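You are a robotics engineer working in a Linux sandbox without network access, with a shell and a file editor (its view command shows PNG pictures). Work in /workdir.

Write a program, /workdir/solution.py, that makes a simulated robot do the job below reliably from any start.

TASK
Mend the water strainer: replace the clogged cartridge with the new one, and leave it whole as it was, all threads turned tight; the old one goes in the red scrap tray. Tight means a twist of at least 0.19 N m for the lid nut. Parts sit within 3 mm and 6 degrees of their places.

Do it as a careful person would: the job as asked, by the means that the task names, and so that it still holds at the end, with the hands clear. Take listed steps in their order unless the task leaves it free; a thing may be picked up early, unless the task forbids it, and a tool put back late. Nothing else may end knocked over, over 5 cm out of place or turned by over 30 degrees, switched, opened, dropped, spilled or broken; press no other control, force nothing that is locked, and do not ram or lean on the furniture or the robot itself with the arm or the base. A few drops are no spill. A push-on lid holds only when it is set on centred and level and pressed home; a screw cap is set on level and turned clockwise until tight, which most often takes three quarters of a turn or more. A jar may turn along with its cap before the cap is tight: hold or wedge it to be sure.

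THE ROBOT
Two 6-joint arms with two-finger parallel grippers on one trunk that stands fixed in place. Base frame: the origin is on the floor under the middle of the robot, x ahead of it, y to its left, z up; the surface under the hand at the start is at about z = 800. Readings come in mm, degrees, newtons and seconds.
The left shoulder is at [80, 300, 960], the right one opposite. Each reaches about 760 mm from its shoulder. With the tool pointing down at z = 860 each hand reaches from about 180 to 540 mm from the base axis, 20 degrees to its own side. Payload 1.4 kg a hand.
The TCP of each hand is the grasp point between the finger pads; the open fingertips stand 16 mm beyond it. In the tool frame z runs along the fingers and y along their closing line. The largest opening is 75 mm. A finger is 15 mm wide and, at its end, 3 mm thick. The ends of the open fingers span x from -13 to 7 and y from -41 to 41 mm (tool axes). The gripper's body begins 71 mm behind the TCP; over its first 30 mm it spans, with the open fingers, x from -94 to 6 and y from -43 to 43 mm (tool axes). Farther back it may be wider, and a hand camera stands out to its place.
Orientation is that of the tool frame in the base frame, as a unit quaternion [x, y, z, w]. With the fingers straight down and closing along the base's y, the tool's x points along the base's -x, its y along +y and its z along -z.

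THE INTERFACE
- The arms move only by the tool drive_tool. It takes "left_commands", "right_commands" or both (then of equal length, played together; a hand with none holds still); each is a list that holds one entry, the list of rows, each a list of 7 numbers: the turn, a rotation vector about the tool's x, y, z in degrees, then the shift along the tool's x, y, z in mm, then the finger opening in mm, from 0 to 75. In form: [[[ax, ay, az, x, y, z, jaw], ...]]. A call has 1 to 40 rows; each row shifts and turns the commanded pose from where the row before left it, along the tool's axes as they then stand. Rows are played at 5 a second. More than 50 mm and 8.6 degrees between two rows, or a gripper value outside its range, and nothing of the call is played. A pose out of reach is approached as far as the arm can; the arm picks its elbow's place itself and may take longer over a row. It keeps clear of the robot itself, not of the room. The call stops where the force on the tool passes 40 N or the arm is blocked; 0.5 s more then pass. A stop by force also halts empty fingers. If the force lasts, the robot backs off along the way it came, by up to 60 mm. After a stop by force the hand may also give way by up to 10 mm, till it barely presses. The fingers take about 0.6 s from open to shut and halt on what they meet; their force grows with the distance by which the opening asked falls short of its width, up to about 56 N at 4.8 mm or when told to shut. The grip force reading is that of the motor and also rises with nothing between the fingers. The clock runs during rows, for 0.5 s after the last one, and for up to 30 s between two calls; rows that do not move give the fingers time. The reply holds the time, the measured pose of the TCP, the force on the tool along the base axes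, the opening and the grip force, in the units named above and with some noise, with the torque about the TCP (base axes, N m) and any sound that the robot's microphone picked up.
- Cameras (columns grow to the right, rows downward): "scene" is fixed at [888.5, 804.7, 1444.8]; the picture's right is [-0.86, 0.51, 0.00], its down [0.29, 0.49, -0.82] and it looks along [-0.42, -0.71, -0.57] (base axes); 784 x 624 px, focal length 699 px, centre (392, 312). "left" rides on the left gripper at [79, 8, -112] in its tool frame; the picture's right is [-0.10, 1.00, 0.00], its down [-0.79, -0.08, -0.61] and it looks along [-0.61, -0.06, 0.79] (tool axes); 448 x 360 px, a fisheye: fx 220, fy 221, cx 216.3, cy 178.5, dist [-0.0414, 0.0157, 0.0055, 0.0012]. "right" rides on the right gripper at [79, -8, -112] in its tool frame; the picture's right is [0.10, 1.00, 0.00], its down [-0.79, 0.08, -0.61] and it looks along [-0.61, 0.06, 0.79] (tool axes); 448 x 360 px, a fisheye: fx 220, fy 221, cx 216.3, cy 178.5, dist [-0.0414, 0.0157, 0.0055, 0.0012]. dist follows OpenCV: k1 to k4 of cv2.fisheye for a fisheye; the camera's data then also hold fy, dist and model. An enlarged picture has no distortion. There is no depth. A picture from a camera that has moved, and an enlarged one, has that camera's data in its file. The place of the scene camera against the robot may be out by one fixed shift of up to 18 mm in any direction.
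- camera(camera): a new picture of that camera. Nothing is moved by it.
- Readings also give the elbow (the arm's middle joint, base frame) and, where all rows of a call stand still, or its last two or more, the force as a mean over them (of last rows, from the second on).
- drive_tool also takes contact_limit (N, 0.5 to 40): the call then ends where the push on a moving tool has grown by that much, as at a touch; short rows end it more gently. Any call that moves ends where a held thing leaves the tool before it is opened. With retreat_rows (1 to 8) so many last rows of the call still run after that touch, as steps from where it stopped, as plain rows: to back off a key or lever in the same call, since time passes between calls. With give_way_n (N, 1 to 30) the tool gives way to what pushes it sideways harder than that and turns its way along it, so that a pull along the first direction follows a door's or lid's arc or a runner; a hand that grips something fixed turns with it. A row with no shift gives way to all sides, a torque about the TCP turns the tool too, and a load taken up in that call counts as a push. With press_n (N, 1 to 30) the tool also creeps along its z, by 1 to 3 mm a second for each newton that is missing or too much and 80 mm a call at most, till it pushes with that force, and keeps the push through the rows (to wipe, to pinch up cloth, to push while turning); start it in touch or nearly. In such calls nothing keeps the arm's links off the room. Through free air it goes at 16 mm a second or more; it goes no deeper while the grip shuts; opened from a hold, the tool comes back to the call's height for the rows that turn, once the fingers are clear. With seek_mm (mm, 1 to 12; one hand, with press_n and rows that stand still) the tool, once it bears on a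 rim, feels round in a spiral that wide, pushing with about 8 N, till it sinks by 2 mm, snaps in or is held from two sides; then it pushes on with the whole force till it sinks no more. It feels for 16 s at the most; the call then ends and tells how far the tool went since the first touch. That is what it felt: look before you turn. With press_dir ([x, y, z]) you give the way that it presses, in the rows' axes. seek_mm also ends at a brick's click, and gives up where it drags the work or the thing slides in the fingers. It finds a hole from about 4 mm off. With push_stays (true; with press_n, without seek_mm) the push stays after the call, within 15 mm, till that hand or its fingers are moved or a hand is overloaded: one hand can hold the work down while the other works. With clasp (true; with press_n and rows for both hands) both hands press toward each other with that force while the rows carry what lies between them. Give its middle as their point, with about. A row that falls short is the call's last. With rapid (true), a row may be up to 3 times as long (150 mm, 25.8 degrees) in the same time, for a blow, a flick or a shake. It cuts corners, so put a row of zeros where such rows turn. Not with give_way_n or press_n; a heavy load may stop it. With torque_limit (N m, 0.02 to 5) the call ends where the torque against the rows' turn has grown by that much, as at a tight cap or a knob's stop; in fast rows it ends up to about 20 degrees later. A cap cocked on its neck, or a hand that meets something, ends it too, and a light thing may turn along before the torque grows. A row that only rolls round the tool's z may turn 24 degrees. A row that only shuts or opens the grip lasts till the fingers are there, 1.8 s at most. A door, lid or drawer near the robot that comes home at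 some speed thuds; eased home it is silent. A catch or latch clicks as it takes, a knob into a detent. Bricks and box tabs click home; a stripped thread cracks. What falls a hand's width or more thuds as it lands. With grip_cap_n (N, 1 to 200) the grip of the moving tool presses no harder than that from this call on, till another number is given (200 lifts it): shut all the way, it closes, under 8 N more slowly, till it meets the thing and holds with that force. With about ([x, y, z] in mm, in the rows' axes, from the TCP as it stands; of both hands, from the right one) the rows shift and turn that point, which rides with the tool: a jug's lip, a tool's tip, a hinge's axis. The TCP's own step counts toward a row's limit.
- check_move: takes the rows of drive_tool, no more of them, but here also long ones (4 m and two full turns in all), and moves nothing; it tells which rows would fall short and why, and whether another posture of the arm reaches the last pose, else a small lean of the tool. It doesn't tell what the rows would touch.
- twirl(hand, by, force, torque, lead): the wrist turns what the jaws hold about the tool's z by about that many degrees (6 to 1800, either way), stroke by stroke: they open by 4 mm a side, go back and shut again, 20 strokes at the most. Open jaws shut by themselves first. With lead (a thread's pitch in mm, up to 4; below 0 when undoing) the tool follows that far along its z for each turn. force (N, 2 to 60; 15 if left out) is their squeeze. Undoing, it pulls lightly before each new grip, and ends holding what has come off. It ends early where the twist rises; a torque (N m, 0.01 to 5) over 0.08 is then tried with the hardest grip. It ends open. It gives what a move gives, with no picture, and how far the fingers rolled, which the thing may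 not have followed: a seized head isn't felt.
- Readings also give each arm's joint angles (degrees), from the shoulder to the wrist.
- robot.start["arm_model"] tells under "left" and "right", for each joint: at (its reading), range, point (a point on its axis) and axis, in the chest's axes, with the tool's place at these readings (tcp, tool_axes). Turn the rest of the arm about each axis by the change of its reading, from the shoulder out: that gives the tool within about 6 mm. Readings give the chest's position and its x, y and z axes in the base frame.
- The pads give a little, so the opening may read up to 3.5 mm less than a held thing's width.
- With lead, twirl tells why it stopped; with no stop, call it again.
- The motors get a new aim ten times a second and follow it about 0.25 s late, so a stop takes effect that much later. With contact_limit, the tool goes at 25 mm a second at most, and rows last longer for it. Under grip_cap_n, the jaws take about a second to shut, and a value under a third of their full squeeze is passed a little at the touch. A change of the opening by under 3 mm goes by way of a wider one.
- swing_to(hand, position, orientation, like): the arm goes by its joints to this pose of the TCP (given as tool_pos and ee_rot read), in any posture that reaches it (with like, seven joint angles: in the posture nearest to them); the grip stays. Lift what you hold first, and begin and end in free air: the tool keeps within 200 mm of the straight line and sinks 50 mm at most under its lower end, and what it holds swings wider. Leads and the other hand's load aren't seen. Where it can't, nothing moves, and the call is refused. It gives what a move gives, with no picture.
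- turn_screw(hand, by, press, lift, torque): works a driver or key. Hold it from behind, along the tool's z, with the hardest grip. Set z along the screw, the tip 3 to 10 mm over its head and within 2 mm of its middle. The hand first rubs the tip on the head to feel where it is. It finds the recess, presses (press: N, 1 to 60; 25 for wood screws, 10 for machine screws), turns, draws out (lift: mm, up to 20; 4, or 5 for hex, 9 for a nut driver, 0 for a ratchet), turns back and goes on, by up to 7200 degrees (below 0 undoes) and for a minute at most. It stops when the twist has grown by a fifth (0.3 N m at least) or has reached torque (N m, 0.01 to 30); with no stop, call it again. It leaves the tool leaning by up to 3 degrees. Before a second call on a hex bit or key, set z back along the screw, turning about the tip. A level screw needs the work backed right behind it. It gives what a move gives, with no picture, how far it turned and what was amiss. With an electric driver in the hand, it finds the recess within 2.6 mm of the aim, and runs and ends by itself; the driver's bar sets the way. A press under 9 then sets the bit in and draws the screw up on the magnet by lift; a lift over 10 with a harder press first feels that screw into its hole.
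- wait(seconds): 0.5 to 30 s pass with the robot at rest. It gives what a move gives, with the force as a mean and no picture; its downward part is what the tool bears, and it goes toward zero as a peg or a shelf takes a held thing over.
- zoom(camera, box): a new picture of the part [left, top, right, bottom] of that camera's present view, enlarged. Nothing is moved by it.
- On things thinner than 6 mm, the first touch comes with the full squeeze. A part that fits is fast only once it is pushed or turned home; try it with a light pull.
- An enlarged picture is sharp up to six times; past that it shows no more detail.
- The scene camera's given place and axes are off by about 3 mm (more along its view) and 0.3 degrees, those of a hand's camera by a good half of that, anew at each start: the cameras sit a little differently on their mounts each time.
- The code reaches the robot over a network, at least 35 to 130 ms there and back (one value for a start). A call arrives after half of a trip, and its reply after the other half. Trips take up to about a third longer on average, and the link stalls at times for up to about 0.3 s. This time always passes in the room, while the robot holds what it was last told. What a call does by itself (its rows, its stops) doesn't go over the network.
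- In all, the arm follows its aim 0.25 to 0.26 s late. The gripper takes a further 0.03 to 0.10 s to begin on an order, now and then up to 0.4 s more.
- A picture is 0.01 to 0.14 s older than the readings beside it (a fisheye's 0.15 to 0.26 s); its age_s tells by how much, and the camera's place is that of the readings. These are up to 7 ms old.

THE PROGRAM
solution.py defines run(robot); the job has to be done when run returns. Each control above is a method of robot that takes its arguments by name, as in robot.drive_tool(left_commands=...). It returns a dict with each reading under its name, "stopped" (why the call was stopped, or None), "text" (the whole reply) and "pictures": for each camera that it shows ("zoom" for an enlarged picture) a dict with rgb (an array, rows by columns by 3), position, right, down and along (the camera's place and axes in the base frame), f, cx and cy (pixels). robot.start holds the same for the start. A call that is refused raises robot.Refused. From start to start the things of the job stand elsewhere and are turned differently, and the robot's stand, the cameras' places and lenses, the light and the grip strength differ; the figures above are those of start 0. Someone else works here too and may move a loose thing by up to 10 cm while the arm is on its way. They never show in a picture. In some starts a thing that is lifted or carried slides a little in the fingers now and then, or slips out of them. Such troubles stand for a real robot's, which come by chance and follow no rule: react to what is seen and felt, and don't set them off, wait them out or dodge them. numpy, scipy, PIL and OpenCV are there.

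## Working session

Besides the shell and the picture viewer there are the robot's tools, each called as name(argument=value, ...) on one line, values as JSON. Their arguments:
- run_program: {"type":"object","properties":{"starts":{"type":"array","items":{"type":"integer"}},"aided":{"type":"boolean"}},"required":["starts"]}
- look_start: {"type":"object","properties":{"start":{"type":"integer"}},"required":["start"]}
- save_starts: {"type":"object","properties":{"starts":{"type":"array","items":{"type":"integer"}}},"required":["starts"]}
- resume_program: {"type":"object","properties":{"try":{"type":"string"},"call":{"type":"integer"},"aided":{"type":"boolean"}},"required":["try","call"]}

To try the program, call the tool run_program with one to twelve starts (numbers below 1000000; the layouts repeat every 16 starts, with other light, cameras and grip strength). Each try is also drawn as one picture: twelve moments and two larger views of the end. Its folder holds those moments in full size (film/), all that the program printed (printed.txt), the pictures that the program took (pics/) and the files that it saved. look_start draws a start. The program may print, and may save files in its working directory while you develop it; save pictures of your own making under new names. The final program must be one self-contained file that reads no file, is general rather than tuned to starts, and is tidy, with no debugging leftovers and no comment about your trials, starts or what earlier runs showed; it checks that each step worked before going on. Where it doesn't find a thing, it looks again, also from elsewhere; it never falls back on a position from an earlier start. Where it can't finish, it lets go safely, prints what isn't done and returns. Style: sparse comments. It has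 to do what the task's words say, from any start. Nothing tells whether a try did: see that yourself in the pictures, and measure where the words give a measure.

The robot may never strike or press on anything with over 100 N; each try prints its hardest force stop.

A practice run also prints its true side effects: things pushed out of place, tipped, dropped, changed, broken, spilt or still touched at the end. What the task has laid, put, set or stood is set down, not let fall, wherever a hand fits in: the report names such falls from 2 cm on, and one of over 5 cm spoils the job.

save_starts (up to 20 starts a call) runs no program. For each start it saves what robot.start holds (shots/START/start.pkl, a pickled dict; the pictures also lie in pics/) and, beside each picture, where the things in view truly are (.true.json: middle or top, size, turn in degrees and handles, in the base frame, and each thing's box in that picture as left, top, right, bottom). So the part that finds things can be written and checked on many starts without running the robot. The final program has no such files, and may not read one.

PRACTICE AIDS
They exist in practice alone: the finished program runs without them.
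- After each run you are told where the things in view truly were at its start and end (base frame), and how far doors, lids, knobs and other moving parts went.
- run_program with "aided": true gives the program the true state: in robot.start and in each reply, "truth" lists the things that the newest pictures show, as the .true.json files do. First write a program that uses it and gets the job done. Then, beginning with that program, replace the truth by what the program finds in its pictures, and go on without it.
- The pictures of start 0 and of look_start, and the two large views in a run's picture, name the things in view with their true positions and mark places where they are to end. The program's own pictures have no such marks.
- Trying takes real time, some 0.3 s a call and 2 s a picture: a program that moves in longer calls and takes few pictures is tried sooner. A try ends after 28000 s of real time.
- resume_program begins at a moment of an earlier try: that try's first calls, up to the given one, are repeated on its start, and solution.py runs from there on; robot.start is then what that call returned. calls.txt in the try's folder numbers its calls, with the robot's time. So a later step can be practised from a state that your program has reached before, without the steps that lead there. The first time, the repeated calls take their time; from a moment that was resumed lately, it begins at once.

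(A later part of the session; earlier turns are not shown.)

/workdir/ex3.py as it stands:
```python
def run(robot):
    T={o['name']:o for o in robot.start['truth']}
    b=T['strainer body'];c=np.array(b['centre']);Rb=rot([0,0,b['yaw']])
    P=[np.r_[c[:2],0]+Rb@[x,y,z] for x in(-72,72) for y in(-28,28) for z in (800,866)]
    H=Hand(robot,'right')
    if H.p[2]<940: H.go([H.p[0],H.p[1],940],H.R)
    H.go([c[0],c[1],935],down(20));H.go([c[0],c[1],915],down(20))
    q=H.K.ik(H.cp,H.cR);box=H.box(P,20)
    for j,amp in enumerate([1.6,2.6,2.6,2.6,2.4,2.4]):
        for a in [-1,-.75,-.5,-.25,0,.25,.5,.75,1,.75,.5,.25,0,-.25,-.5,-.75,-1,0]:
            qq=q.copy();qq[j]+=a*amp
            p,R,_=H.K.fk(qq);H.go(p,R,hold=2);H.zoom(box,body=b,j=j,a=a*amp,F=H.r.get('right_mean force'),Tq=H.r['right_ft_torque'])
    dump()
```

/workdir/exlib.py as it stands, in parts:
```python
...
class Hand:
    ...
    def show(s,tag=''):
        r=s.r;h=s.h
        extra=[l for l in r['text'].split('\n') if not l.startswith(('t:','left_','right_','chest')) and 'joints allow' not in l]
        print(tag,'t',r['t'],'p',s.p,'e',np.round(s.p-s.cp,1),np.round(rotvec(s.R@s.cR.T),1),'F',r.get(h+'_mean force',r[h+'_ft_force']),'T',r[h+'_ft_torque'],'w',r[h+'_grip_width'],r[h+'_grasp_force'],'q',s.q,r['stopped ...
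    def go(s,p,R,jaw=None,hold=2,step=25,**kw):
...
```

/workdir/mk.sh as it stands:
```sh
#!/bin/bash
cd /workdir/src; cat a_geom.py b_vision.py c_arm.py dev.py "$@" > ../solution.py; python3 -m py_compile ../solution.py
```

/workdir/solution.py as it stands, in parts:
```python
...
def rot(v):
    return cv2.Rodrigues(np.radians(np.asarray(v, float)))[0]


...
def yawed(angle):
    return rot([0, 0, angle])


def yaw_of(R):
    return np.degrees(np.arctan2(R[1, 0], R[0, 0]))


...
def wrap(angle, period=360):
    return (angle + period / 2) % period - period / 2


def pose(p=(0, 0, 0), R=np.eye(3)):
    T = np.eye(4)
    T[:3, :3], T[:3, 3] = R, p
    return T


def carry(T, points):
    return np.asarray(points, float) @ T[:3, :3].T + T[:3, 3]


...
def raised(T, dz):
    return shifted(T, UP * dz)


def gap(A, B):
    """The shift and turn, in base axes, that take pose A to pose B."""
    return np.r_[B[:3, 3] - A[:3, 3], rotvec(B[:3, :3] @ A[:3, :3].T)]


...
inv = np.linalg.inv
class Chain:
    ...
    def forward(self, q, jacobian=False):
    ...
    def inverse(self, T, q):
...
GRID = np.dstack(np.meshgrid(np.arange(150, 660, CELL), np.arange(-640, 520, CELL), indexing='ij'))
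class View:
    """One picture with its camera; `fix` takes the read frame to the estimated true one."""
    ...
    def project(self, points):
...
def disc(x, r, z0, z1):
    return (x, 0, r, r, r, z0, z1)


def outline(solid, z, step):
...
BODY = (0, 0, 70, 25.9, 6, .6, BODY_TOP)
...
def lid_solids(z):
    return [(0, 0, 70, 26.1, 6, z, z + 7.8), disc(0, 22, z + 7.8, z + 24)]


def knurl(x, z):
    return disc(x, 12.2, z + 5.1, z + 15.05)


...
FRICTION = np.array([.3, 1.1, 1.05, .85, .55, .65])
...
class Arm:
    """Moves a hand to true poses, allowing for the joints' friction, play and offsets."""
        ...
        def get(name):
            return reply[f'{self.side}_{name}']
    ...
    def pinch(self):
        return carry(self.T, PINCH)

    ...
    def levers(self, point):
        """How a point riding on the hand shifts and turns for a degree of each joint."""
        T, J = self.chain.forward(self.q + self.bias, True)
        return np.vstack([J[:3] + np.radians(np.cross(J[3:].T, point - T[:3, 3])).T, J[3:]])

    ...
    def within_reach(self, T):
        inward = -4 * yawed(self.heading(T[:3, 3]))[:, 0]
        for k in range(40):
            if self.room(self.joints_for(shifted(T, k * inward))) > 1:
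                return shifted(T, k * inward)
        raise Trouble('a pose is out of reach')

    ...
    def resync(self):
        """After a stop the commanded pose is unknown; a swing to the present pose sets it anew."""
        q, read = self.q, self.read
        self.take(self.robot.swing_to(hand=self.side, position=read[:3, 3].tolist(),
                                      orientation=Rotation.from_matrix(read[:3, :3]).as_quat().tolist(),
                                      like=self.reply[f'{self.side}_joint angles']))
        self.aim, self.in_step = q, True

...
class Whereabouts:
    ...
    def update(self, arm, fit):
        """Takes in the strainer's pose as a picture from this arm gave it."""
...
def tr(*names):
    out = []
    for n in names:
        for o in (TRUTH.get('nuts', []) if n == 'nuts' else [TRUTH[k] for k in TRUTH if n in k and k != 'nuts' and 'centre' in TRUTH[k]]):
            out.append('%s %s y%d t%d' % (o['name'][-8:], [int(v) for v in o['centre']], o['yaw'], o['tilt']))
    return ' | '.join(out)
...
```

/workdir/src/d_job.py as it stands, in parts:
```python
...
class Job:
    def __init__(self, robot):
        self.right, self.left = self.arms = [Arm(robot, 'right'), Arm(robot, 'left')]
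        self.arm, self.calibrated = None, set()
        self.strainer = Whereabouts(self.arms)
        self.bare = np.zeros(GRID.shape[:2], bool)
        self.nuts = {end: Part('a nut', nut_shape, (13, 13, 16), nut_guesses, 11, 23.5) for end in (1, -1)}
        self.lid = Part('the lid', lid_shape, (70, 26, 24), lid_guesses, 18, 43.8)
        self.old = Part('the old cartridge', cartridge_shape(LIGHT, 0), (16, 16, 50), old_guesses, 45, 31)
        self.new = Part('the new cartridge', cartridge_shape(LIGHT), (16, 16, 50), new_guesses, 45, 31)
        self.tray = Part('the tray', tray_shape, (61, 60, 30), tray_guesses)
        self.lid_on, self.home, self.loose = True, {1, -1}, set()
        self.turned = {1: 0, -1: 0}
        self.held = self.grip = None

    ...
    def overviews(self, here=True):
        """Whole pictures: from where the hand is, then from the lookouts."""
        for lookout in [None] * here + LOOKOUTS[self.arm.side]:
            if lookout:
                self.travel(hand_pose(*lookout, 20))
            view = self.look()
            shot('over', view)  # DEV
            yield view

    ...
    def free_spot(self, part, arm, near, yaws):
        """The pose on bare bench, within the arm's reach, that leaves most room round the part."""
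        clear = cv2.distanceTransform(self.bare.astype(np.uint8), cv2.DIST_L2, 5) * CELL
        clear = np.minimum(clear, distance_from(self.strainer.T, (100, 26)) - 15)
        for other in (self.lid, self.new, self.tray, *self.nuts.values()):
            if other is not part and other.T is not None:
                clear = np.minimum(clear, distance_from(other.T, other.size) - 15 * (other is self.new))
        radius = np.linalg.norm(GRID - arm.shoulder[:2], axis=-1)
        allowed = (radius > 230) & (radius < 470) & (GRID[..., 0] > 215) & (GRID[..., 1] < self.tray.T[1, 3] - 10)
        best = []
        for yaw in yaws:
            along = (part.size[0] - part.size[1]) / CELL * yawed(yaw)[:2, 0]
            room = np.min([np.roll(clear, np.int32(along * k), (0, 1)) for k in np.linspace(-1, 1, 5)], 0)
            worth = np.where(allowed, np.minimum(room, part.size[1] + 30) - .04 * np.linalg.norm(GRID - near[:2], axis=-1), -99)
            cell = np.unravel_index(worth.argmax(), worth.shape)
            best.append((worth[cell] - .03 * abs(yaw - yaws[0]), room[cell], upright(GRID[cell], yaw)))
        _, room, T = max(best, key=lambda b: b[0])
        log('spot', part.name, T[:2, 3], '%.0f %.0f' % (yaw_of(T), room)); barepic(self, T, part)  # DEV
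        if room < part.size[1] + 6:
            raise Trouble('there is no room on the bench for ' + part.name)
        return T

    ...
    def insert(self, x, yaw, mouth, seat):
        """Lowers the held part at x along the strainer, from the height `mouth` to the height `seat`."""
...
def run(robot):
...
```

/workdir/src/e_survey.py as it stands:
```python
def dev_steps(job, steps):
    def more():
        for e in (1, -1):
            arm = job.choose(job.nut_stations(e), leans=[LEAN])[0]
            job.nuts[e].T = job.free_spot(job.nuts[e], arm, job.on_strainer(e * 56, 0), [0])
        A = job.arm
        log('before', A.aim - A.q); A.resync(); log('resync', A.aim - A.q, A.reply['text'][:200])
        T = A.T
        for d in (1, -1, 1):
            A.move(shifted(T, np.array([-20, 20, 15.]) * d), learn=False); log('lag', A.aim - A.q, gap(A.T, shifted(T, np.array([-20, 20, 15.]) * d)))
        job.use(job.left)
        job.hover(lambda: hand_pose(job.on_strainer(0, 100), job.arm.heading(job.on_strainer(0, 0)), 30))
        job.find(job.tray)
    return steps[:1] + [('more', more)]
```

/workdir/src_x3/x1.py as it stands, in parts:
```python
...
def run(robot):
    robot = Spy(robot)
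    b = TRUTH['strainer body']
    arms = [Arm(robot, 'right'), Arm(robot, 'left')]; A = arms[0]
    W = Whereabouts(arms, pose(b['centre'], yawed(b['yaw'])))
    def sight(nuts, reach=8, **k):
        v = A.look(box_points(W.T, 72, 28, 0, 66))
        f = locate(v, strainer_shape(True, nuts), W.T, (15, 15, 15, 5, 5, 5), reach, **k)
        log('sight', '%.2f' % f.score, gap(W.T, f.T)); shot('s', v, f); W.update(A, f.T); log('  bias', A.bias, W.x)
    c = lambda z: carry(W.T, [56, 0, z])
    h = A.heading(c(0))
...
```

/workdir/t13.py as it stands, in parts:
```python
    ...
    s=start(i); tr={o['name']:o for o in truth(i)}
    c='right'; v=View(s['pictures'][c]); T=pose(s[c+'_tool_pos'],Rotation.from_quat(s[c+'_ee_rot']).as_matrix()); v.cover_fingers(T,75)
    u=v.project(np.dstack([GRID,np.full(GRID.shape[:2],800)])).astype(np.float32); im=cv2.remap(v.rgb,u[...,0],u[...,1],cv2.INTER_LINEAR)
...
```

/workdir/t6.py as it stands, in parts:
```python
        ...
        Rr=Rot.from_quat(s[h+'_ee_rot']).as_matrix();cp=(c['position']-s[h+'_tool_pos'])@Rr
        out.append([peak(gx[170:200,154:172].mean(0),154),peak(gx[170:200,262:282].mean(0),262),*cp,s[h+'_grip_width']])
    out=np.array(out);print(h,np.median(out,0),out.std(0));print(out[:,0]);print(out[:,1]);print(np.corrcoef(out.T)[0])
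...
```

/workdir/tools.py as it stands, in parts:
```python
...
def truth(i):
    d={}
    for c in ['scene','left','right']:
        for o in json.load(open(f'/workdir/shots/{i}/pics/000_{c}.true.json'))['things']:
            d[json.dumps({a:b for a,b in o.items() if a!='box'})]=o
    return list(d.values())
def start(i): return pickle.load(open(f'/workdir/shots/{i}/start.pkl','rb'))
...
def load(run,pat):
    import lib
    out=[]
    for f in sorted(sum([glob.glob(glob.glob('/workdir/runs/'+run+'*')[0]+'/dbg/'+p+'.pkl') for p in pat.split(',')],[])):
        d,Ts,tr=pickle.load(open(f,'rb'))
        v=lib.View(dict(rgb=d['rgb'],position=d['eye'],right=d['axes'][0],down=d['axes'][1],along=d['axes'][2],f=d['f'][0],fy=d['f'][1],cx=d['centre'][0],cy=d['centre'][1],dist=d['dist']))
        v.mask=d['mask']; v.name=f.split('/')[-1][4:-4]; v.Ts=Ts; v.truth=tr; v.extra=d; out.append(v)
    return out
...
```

```bash
cd /workdir && cat > mock.py <<'E'
import sys, os, importlib.util, numpy as np, cv2
from tools import truth, start
N=int(sys.argv[1]); os.makedirs('/tmp/mock/%d'%N,exist_ok=True); os.chdir('/tmp/mock/%d'%N); os.system('rm -rf dbg')
spec=importlib.util.spec_from_file_location('sol','/workdir/solution.py'); S=importlib.util.module_from_spec(spec); spec.loader.exec_module(S)
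from scipy.spatial.transform import Rotation
globals().update({k:v for k,v in S.__dict__.items() if not k.startswith('__') and k not in('start','truth')})
rng=np.random.default_rng(N)
if len(sys.argv)<3: S.shot=lambda *a:None
class Mock:
    class Refused(Exception): pass
    def __init__(s):
        s.start=start(N); s.t=0; tr={o['name']:o for o in truth(N)}; s.tr=tr
        def P(n,z): o=tr[n]; return pose([*o['centre'][:2],z],yawed(o['yaw']))
        s.B=P('strainer body',800); s.tray=P('scrap tray',800); s.board=P('spares board',800) if 'spares board' in tr else pose([400,-400,800])
        s.parts={'lid':raised(s.B,42),'old':raised(s.B,8),'new':P('new cartridge',800),1:s.B@pose([56,0,50]),-1:s.B@pose([-56,0,50])}
        s.thread={1:[1,0.],-1:[-1,0.]}
        s.A={}
        for side in('left','right'):
            a=Arm(s,side); a.cmd=a.read.copy(); a.bias=rng.normal(0,1,6)*[.7,.7,1,2,2,2]; a.part=None; a.cam=dict(s.start['pictures'][side]); a.cam0=a.read.copy(); a.cap=200; a.tz=0; s.A[side]=a
        s.worst=99
    def support(s,k,T):
        p=carry(inv(s.B),T[:3,3])
        if k in(1,-1) and abs(abs(p[0])-56)<14 and abs(p[1])<14: return 854 if np.hypot(abs(p[0])-56,p[1])<3 else 861
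        if k=='lid' and np.hypot(*p[:2])<20: return 842 if np.hypot(*p[:2])<4 else 861
        if k in('new','old') and np.hypot(*p[:2])<20: return 808 if np.hypot(*p[:2])<4 or p[2]<35 else 842
        return 804 if np.linalg.norm(T[:2,3]-s.tray[:2,3])<50 else 800
    def reply(s):
        r={'t':s.t,'stopped':None,'text':''}
        for side,a in s.A.items():
            T=a.chain.forward(a.q); r.update({side+'_tool_pos':T[:3,3],side+'_ee_rot':Rotation.from_matrix(T[:3,:3]).as_quat(),side+'_joint angles':list(np.insert(a.q,2,0)),side+'_grip_width':a.width,side+'_ft_force':[0,0,0],side+'_ft_torque':[0,0,a.tz]})
        return r
    def swing_to(s,hand,position,orientation,like=None):
        s.A[hand].cmd=pose(position,Rotation.from_quat(orientation).as_matrix()); return s.reply()
    def drive_tool(s,rapid=False,grip_cap_n=None,**k):
        (key,(rows,)),=k.items(); a=s.A[key.split('_')[0]]; assert len(rows)<=40; a.cap=grip_cap_n or a.cap; text=''
        W={'lid':(18,43.8),'old':(45,31),'new':(45,31),1:(11,23.5),-1:(11,23.5)}
        for r in rows:
            assert 0<=r[6]<=75 and np.linalg.norm(r[3:6])<=50*(1+2*rapid) and np.linalg.norm(r[:3])<=8.6*(1+2*rapid)
            a.cmd=a.cmd@pose(r[3:6],rot(r[:3])); aim=a.chain.inverse(a.cmd,a.q); s.t+=.2
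            if aim is None or (aim<a.chain.low).any() or (aim>a.chain.high).any(): print('OUT OF REACH',aim); text='out of reach'; continue
            before=a.T; q0=a.q; a.q=np.clip(a.q,aim-FRICTION*1.1,aim+FRICTION*1.1); a.tz=0
            if a.part is not None and r[6]>W[a.part][1]:
                T=s.parts[a.part]; k=a.part
                if k not in s.thread:
                    z=s.support(k,T); p=carry(inv(s.B),T[:3,3])
                    if T[2,3]-z>4: print('FALL',k,T[2,3]-z)
                    s.parts[k]=pose([*T[:2,3],z],yawed(yaw_of(T)))
                    if z==854: s.thread[k]=[np.sign(p[0]),1500.]; s.parts[k]=s.B@pose([56*np.sign(p[0]),0,54])
                    if z in(842,808): s.parts[k]=raised(s.B,z-800)
                a.part=None
            if a.part is None and r[6]==0:
                for k,T in s.parts.items():
                    if np.linalg.norm(carry(T,[0,0,W[k][0]])-a.pinch)<6.5 and not(k in('old','new') and np.linalg.norm(gap(s.parts['lid'],raised(s.B,42))[:3])<5): a.part=k; a.grip=inv(a.T)@T
            a.width=r[6] if a.part is None else W[a.part][1]
            k=a.part
            if k in s.thread:
                th=s.thread[k]; d=wrap(yaw_of(a.T)-yaw_of(before)); lim=-10-(min(a.cap,56)/56*.6)/.02; th[1]=min(max(th[1]+d,min(lim,th[1])),1500)
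                if d<=0: a.tz=.06+max(0,-10-th[1])*.02
                s.parts[k]=s.B@pose([56*th[0],0,50+max(0,th[1])/375])
                if a.pinch[2]-(s.parts[k][2,3]+12)>4:
                    if th[1]>=1500: del s.thread[k]; a.grip=inv(before)@pose(s.parts[k][:3,3])
                    else: a.q[1:3]=q0[1:3]
                elif a.pinch[2]<s.parts[k][2,3]+9: a.q[1:3]=q0[1:3]
            elif k is not None:
                for _ in range(2):
                    T=a.T@a.grip; z=s.support(k,T)
                    if T[2,3]<z: a.q[1]+=(z-T[2,3])/a.levers(T[:3,3])[2,1]
                s.parts[k]=a.T@a.grip
            if a.side=='left':
                H=carry(a.T,[[x,y,z] for x,y,z in[(0,41,16),(0,-41,16),(-94,70,-71),(-94,-70,-71),(6,70,-71),(6,-70,-71),(100,25,-112),(100,-25,-112),(-140,0,-230)]])
                L=s.tr.get('strainer leaflet')
                if L and s.t>12:
                    d=np.max([s.tray[1,3]+78-H[:,1],L['centre'][0]-96+np.maximum(H[:,2]-800,0)*.505-H[:,0],H[:,2]-1065],0).min(); s.worst=min(s.worst,d)
        s.t+=.6; r=s.reply(); r['text']=text; return r
    def picture(s,side,box=None):
        a=s.A[side]; c=dict(a.cam); M=a.chain.forward(a.q)@inv(a.cam0); ax=np.array([c['right'],c['down'],c['along']])@M[:3,:3].T; c['position']=carry(M,c['position'])
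        size=(360,448)
        if box is not None:
            u=(np.array([box[0]+box[2],box[1]+box[3]])/2-[c['cx'],c['cy']])/c['f']; t=np.linalg.norm(u)+1e-9
            d=np.r_[u/t*np.sin(t),np.cos(t)]@ax; r=np.cross(ax[1],d); r/=np.linalg.norm(r); ax=np.array([r,np.cross(d,r),d])
            size=(500,500); f=250/np.tan((box[2]-box[0])/2/c['f']); c=dict(position=c['position'],f=f,cx=250,cy=250)
        c['right'],c['down'],c['along']=ax; c['rgb']=np.zeros((*size,3),np.uint8)
        v=View(c,a.T@inv(a.chain.forward(a.q))); im=np.full((*size,3),(170,165,155),np.uint8)
        def poly(P,col,hull=True):
            if ((P-v.eye)@v.axes[2]).min()<5 and hull: return
            P=P[(P-v.eye)@v.axes[2]>5]
            if len(P)<3: return
            u=np.int32(np.clip(v.project(P)-.5,-2e4,2e4)*16); cv2.fillPoly(im,[cv2.convexHull(u) if hull else u],col,cv2.LINE_AA,4)
        def prism(T,sol,side,top):
            a_,b_=(carry(T,outline(sol,z,1.5)[0]) for z in sol[5:7]); poly(np.vstack([a_,b_]),side); poly(b_,top)
        for x in range(235,800,95):
            for y in range(-700,600,100): poly(carry(pose([x+47.5,y,800]),outline((0,0,48.5,51,.1,0,0),0,20)[0]),(45,55,95),False)
        prism(s.board,(0,0,100,85,8,0,6),(90,90,90),(150,150,150)); prism(s.tray,(0,0,60,60,9,0,30),(170,30,30),(200,40,40))
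        prism(s.B,BODY,(110,85,20),(210,165,45))
        def studs(z):
            for e in(1,-1): prism(s.B,disc(56*e,3,z,61),(220,220,225),(150,150,160))
        studs(42)
        def key(k): return s.parts[k][2,3]+{'old':-30,'new':-30}.get(k,0)*(s.parts[k][2,3]<842)
        for k in sorted(s.parts,key=key):
            T=s.parts[k]
            if k=='lid':
                prism(T,lid_solids(0)[0],(75,75,85),(175,175,180))
                for e in(1,-1): prism(T,disc(56*e,3.7,7.8,7.8),(30,30,30),(30,30,30))
                prism(T,lid_solids(0)[1],(110,110,115),(200,200,205))
            elif k in(1,-1):
                prism(T,knurl(0,0),(15,15,17),(70,70,72)); prism(T,disc(0,11.2,16,16),(38,38,42),(38,38,42)); prism(T,disc(0,3.2,15.06,15.06),(5,5,5),(5,5,5))
            else:
                z=max(2,842-T[2,3]) if np.linalg.norm(T[:2,3]-s.B[:2,3])<6 else 2
                prism(T,disc(0,15.7,z,49.5),*([(100,60,30),(190,125,80)] if k=='old' else[(195,190,185),(250,250,250)]))
        c['rgb']=np.clip(im+rng.normal(0,1.5,im.shape),0,255).astype(np.uint8); s.t+=.1
        r=s.reply(); r['pictures']={'zoom' if box else side:c}; return r
    def camera(s,camera): return s.picture(camera)
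    def zoom(s,camera,box):
        assert 0<=box[0]<box[2]<=448 and 0<=box[1]<box[3]<=360, box
        return s.picture(camera,box)
m=Mock(); S.run(m)
print(N,'t %.0f'%m.t,'calls',S.CALLS[0],'leaflet %.0f'%m.worst,m.thread,{k:np.round(carry(inv(m.B if k!='old' else m.tray),T[:3,3])).tolist() for k,T in m.parts.items()},'troubles',open('out.txt').read().count('TROUBLE'))
E
echo 'def dev_steps(job, steps): return steps' > src/e_all.py
./mk.sh d_job.py e_all.py && export OMP_NUM_THREADS=1 OPENBLAS_NUM_THREADS=1 && time python3 mock.py 0 pics; grep -v "^.\{4,12\}   " /tmp/mock/0/out.txt | cut -c1-170 | head -70
```

```text
Stopped: a nut does not run down. Not done: screw on the second nut, screw on the first nut.
0 t 1028 calls 532 leaflet 12 {-1: [np.float64(-1.0), np.float64(-26.071409354349285)]} {'lid': [0.0, 0.0, 42.0], 'old': [11.0, 0.0, 4.0], 'new': [0.0, 0.0, 8.0], 1: [98.0, 81.0, 0.0], -1: [-56.0, 0.0, 50.0]} troubles 3
[2|3] ===== find the parts
[5|6] seek 0.87 [ 369.2 -132.2  798.1] -78.07640303953369 2.300084947510912 
[18|17] survey [421.6 104.8 800.2] [479.4 -94.9 802.5] [ 379.3 -111.3  -76.6] 
[18|17] choose right 10 31.4
[18|17] spot the lid [ 295.  -172.5] -77 55
[18|17] ===== take off the first nut
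[18|17] choose right 10 35.9
[30|37] stroke 200 23.5 [ -0.2  -0.5 -62.5] [0 0 0] [0. 0. 6.] 
[35|49] stroke 400 23.5 [ -0.2  -0.5 -62.3] [0 0 0] [0. 0. 6.] 
[40|61] stroke 600 23.5 [ -0.2  -0.5 -62.3] [0 0 0] [0. 0. 6.] 
[45|73] stroke 800 23.5 [ -0.2  -0.5 -62.3] [0 0 0] [0. 0. 6.] 
[50|85] stroke 1000 23.5 [ -0.2  -0.5 -62.3] [0 0 0] [0. 0. 6.] 
[55|97] stroke 1200 23.5 [ -0.2  -0.4 -62.3] [0 0 0] [0. 0. 6.] 
[60|109] stroke 1400 23.5 [ -0.2  -0.4 -62.3] [0 0 0] [0. 0. 6.] 
[68|123] stroke 1600 23.5 [ -0.1  -0.4 -65.6] [0 0 0] [0. 0. 6.] 
[73|134] stroke 1800 23.5 [ -0.1  -0.4 -65.7] [0 0 0] [0. 0. 6.] 
[74|136] lift 11.100264776185668 [0 0 0]
[75|138] spot a nut [ 482.5 -190. ] 0 43
[79|146] set [ 482.8 -189.2  799.2] [0 0 0]
[83|150] ===== take off the second nut
[83|150] choose right 10 32.2
[95|170] stroke 200 23.5 [ -0.1  -0.5 -61.7] [0 0 0] [0. 0. 6.] 
[100|182] stroke 400 23.5 [ -0.1  -0.5 -61.5] [0 0 0] [0. 0. 6.] 
[105|194] stroke 600 23.5 [ -0.1  -0.5 -61.6] [0 0 0] [0. 0. 6.] 
[110|206] stroke 800 23.5 [ -0.1  -0.5 -61.6] [0 0 0] [0. 0. 6.] 
[115|218] stroke 1000 23.5 [ -0.1  -0.5 -61.6] [0 0 0] [0. 0. 6.] 
[123|232] stroke 1200 23.5 [  0.   -0.4 -64.6] [0 0 0] [0. 0. 6.] 
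[128|244] stroke 1400 23.5 [  0.   -0.4 -64.7] [0 0 0] [0. 0. 6.] 
[133|255] stroke 1600 23.5 [  0.   -0.4 -64.8] [0 0 0] [0. 0. 6.] 
[138|267] stroke 1800 23.5 [  0.   -0.4 -64.9] [0 0 0] [0. 0. 6.] 
[139|269] lift 11.203467699447287 [0 0 0]
[140|271] spot a nut [285.  -52.5] 0 44
[144|278] set [285.9 -51.5 800.5] [0 0 0]
[148|283] ===== take off the lid
[148|283] choose right 10 31.4
[153|288] grasp the lid 43.8 [0 0 0]
[155|291] spot the lid [ 295.  -167.5] -78 56
[159|296] set [ 295.8 -165.8  800.4] [0 0 0]
[163|301] ===== scrap the old cartridge
[163|301] choose left 20 13.2
[168|306] seek 0.94 [ 383.5 -101.1  808. ] -77.16845817374626 1.6073868225601395 
[173|313] grasp the old cartridge 31 [0 0 0]
[174|314] pull [-0.4 -0.1 61.2] [0 0 0] 
[175|316] pull [-0.3 -0.1 77.3] [0 0 0] 
[176|318] pull [ -0.2  -0.3 100.6] [0 0 0] 
[181|325] set [420.3 103.7 805. ] [0 0 0] 
[184|328] 
[184|328] ===== fit the new cartridge
[184|328] choose right 10 19.6
[192|340] grasp the new cartridge 31 [0 0 0]
[202|351] dipped -11.2 [-3.  -2.1 30.8] [0 0 0] 
[204|353] lowered -0.1 [0.4 1.5 7.9] [0 0 0] 
[207|356] 
[207|356] ===== put the lid back
[207|356] choose right 10 31.1
[214|364] grasp the lid 43.8 [0 0 0]
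[224|374] dipped -10.3 [-2.4 -1.6 50.7] [0 0 0] 
[226|376] lowered -0.1 [ 1.3 -0.2 41.9] [0 0 0] 
[229|379] 
[229|379] ===== screw on the second nut
[229|379] choose right 10 32.2
[234|385] grasp a nut 23.5 [0 0 0]
[244|396] dipped -0.3 [-0.1  0.2 60.7] [0 0 0] 
[246|397] pushed -4.8 [-1.1 -0.6 56.2] [0 0 0]
[248|399] lowered -0.6 [ 1.3 -0.4 53.4] [0 0 0] 
[262|421] stroke -200 23.5 [ -0.5   0.1 -65.8] [0 0 0] [0 0 0] 
[267|432] stroke -400 23.5 [ -0.5   0.1 -65.7] [0 0 0] [0 0 0] 
[272|444] stroke -600 23.5 [  0.4   0.8 -61.2] [0 0 0] [0 0 0] 
[277|456] stroke -800 23.5 [ -0.5   0.1 -61.4] [0 0 0] [0 0 0] 
[282|468] stroke -1000 23.5 [ -0.5   0.1 -61.4] [0 0 0] [0 0 0] 
real	2m20.597s
user	2m17.355s
sys	0m2.814s
```

```bash
cd /workdir && python3 - <<'E'
s=open('mock.py').read()
s=s.replace("if d<=0: a.tz","if d<=.05: a.tz")
open('mock.py','w').write(s)
s=open('src/d_job.py').read()
s=s.replace("allowed = (radius > 230) & (radius < 470) & (GRID[..., 0] > 215) & (GRID[..., 1] < self.tray.T[1, 3] - 10)",
"allowed = (radius > 230) & (radius < 470) & (np.abs(GRID[..., 0] - 335) < 120) & (GRID[..., 1] < self.tray.T[1, 3] - 10)")
open('src/d_job.py','w').write(s)
E
./mk.sh d_job.py e_all.py && cp solution.py /tmp/sol_all.py && sed -i "s#'/workdir/solution.py'#os.environ.get('SOL','/workdir/solution.py')#" mock.py && ./mk.sh d_job.py e_survey.py && (export OMP_NUM_THREADS=1 OPENBLAS_NUM_THREADS=1 SOL=/tmp/sol_all.py; nohup sh -c 'for i in 12 1 2 5 9 10 11 13 3 4 6 7 8 14 15 0; do python3 mock.py $i; done' > /tmp/mock_all.txt 2>&1 &)
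```

```text
(no output)
```

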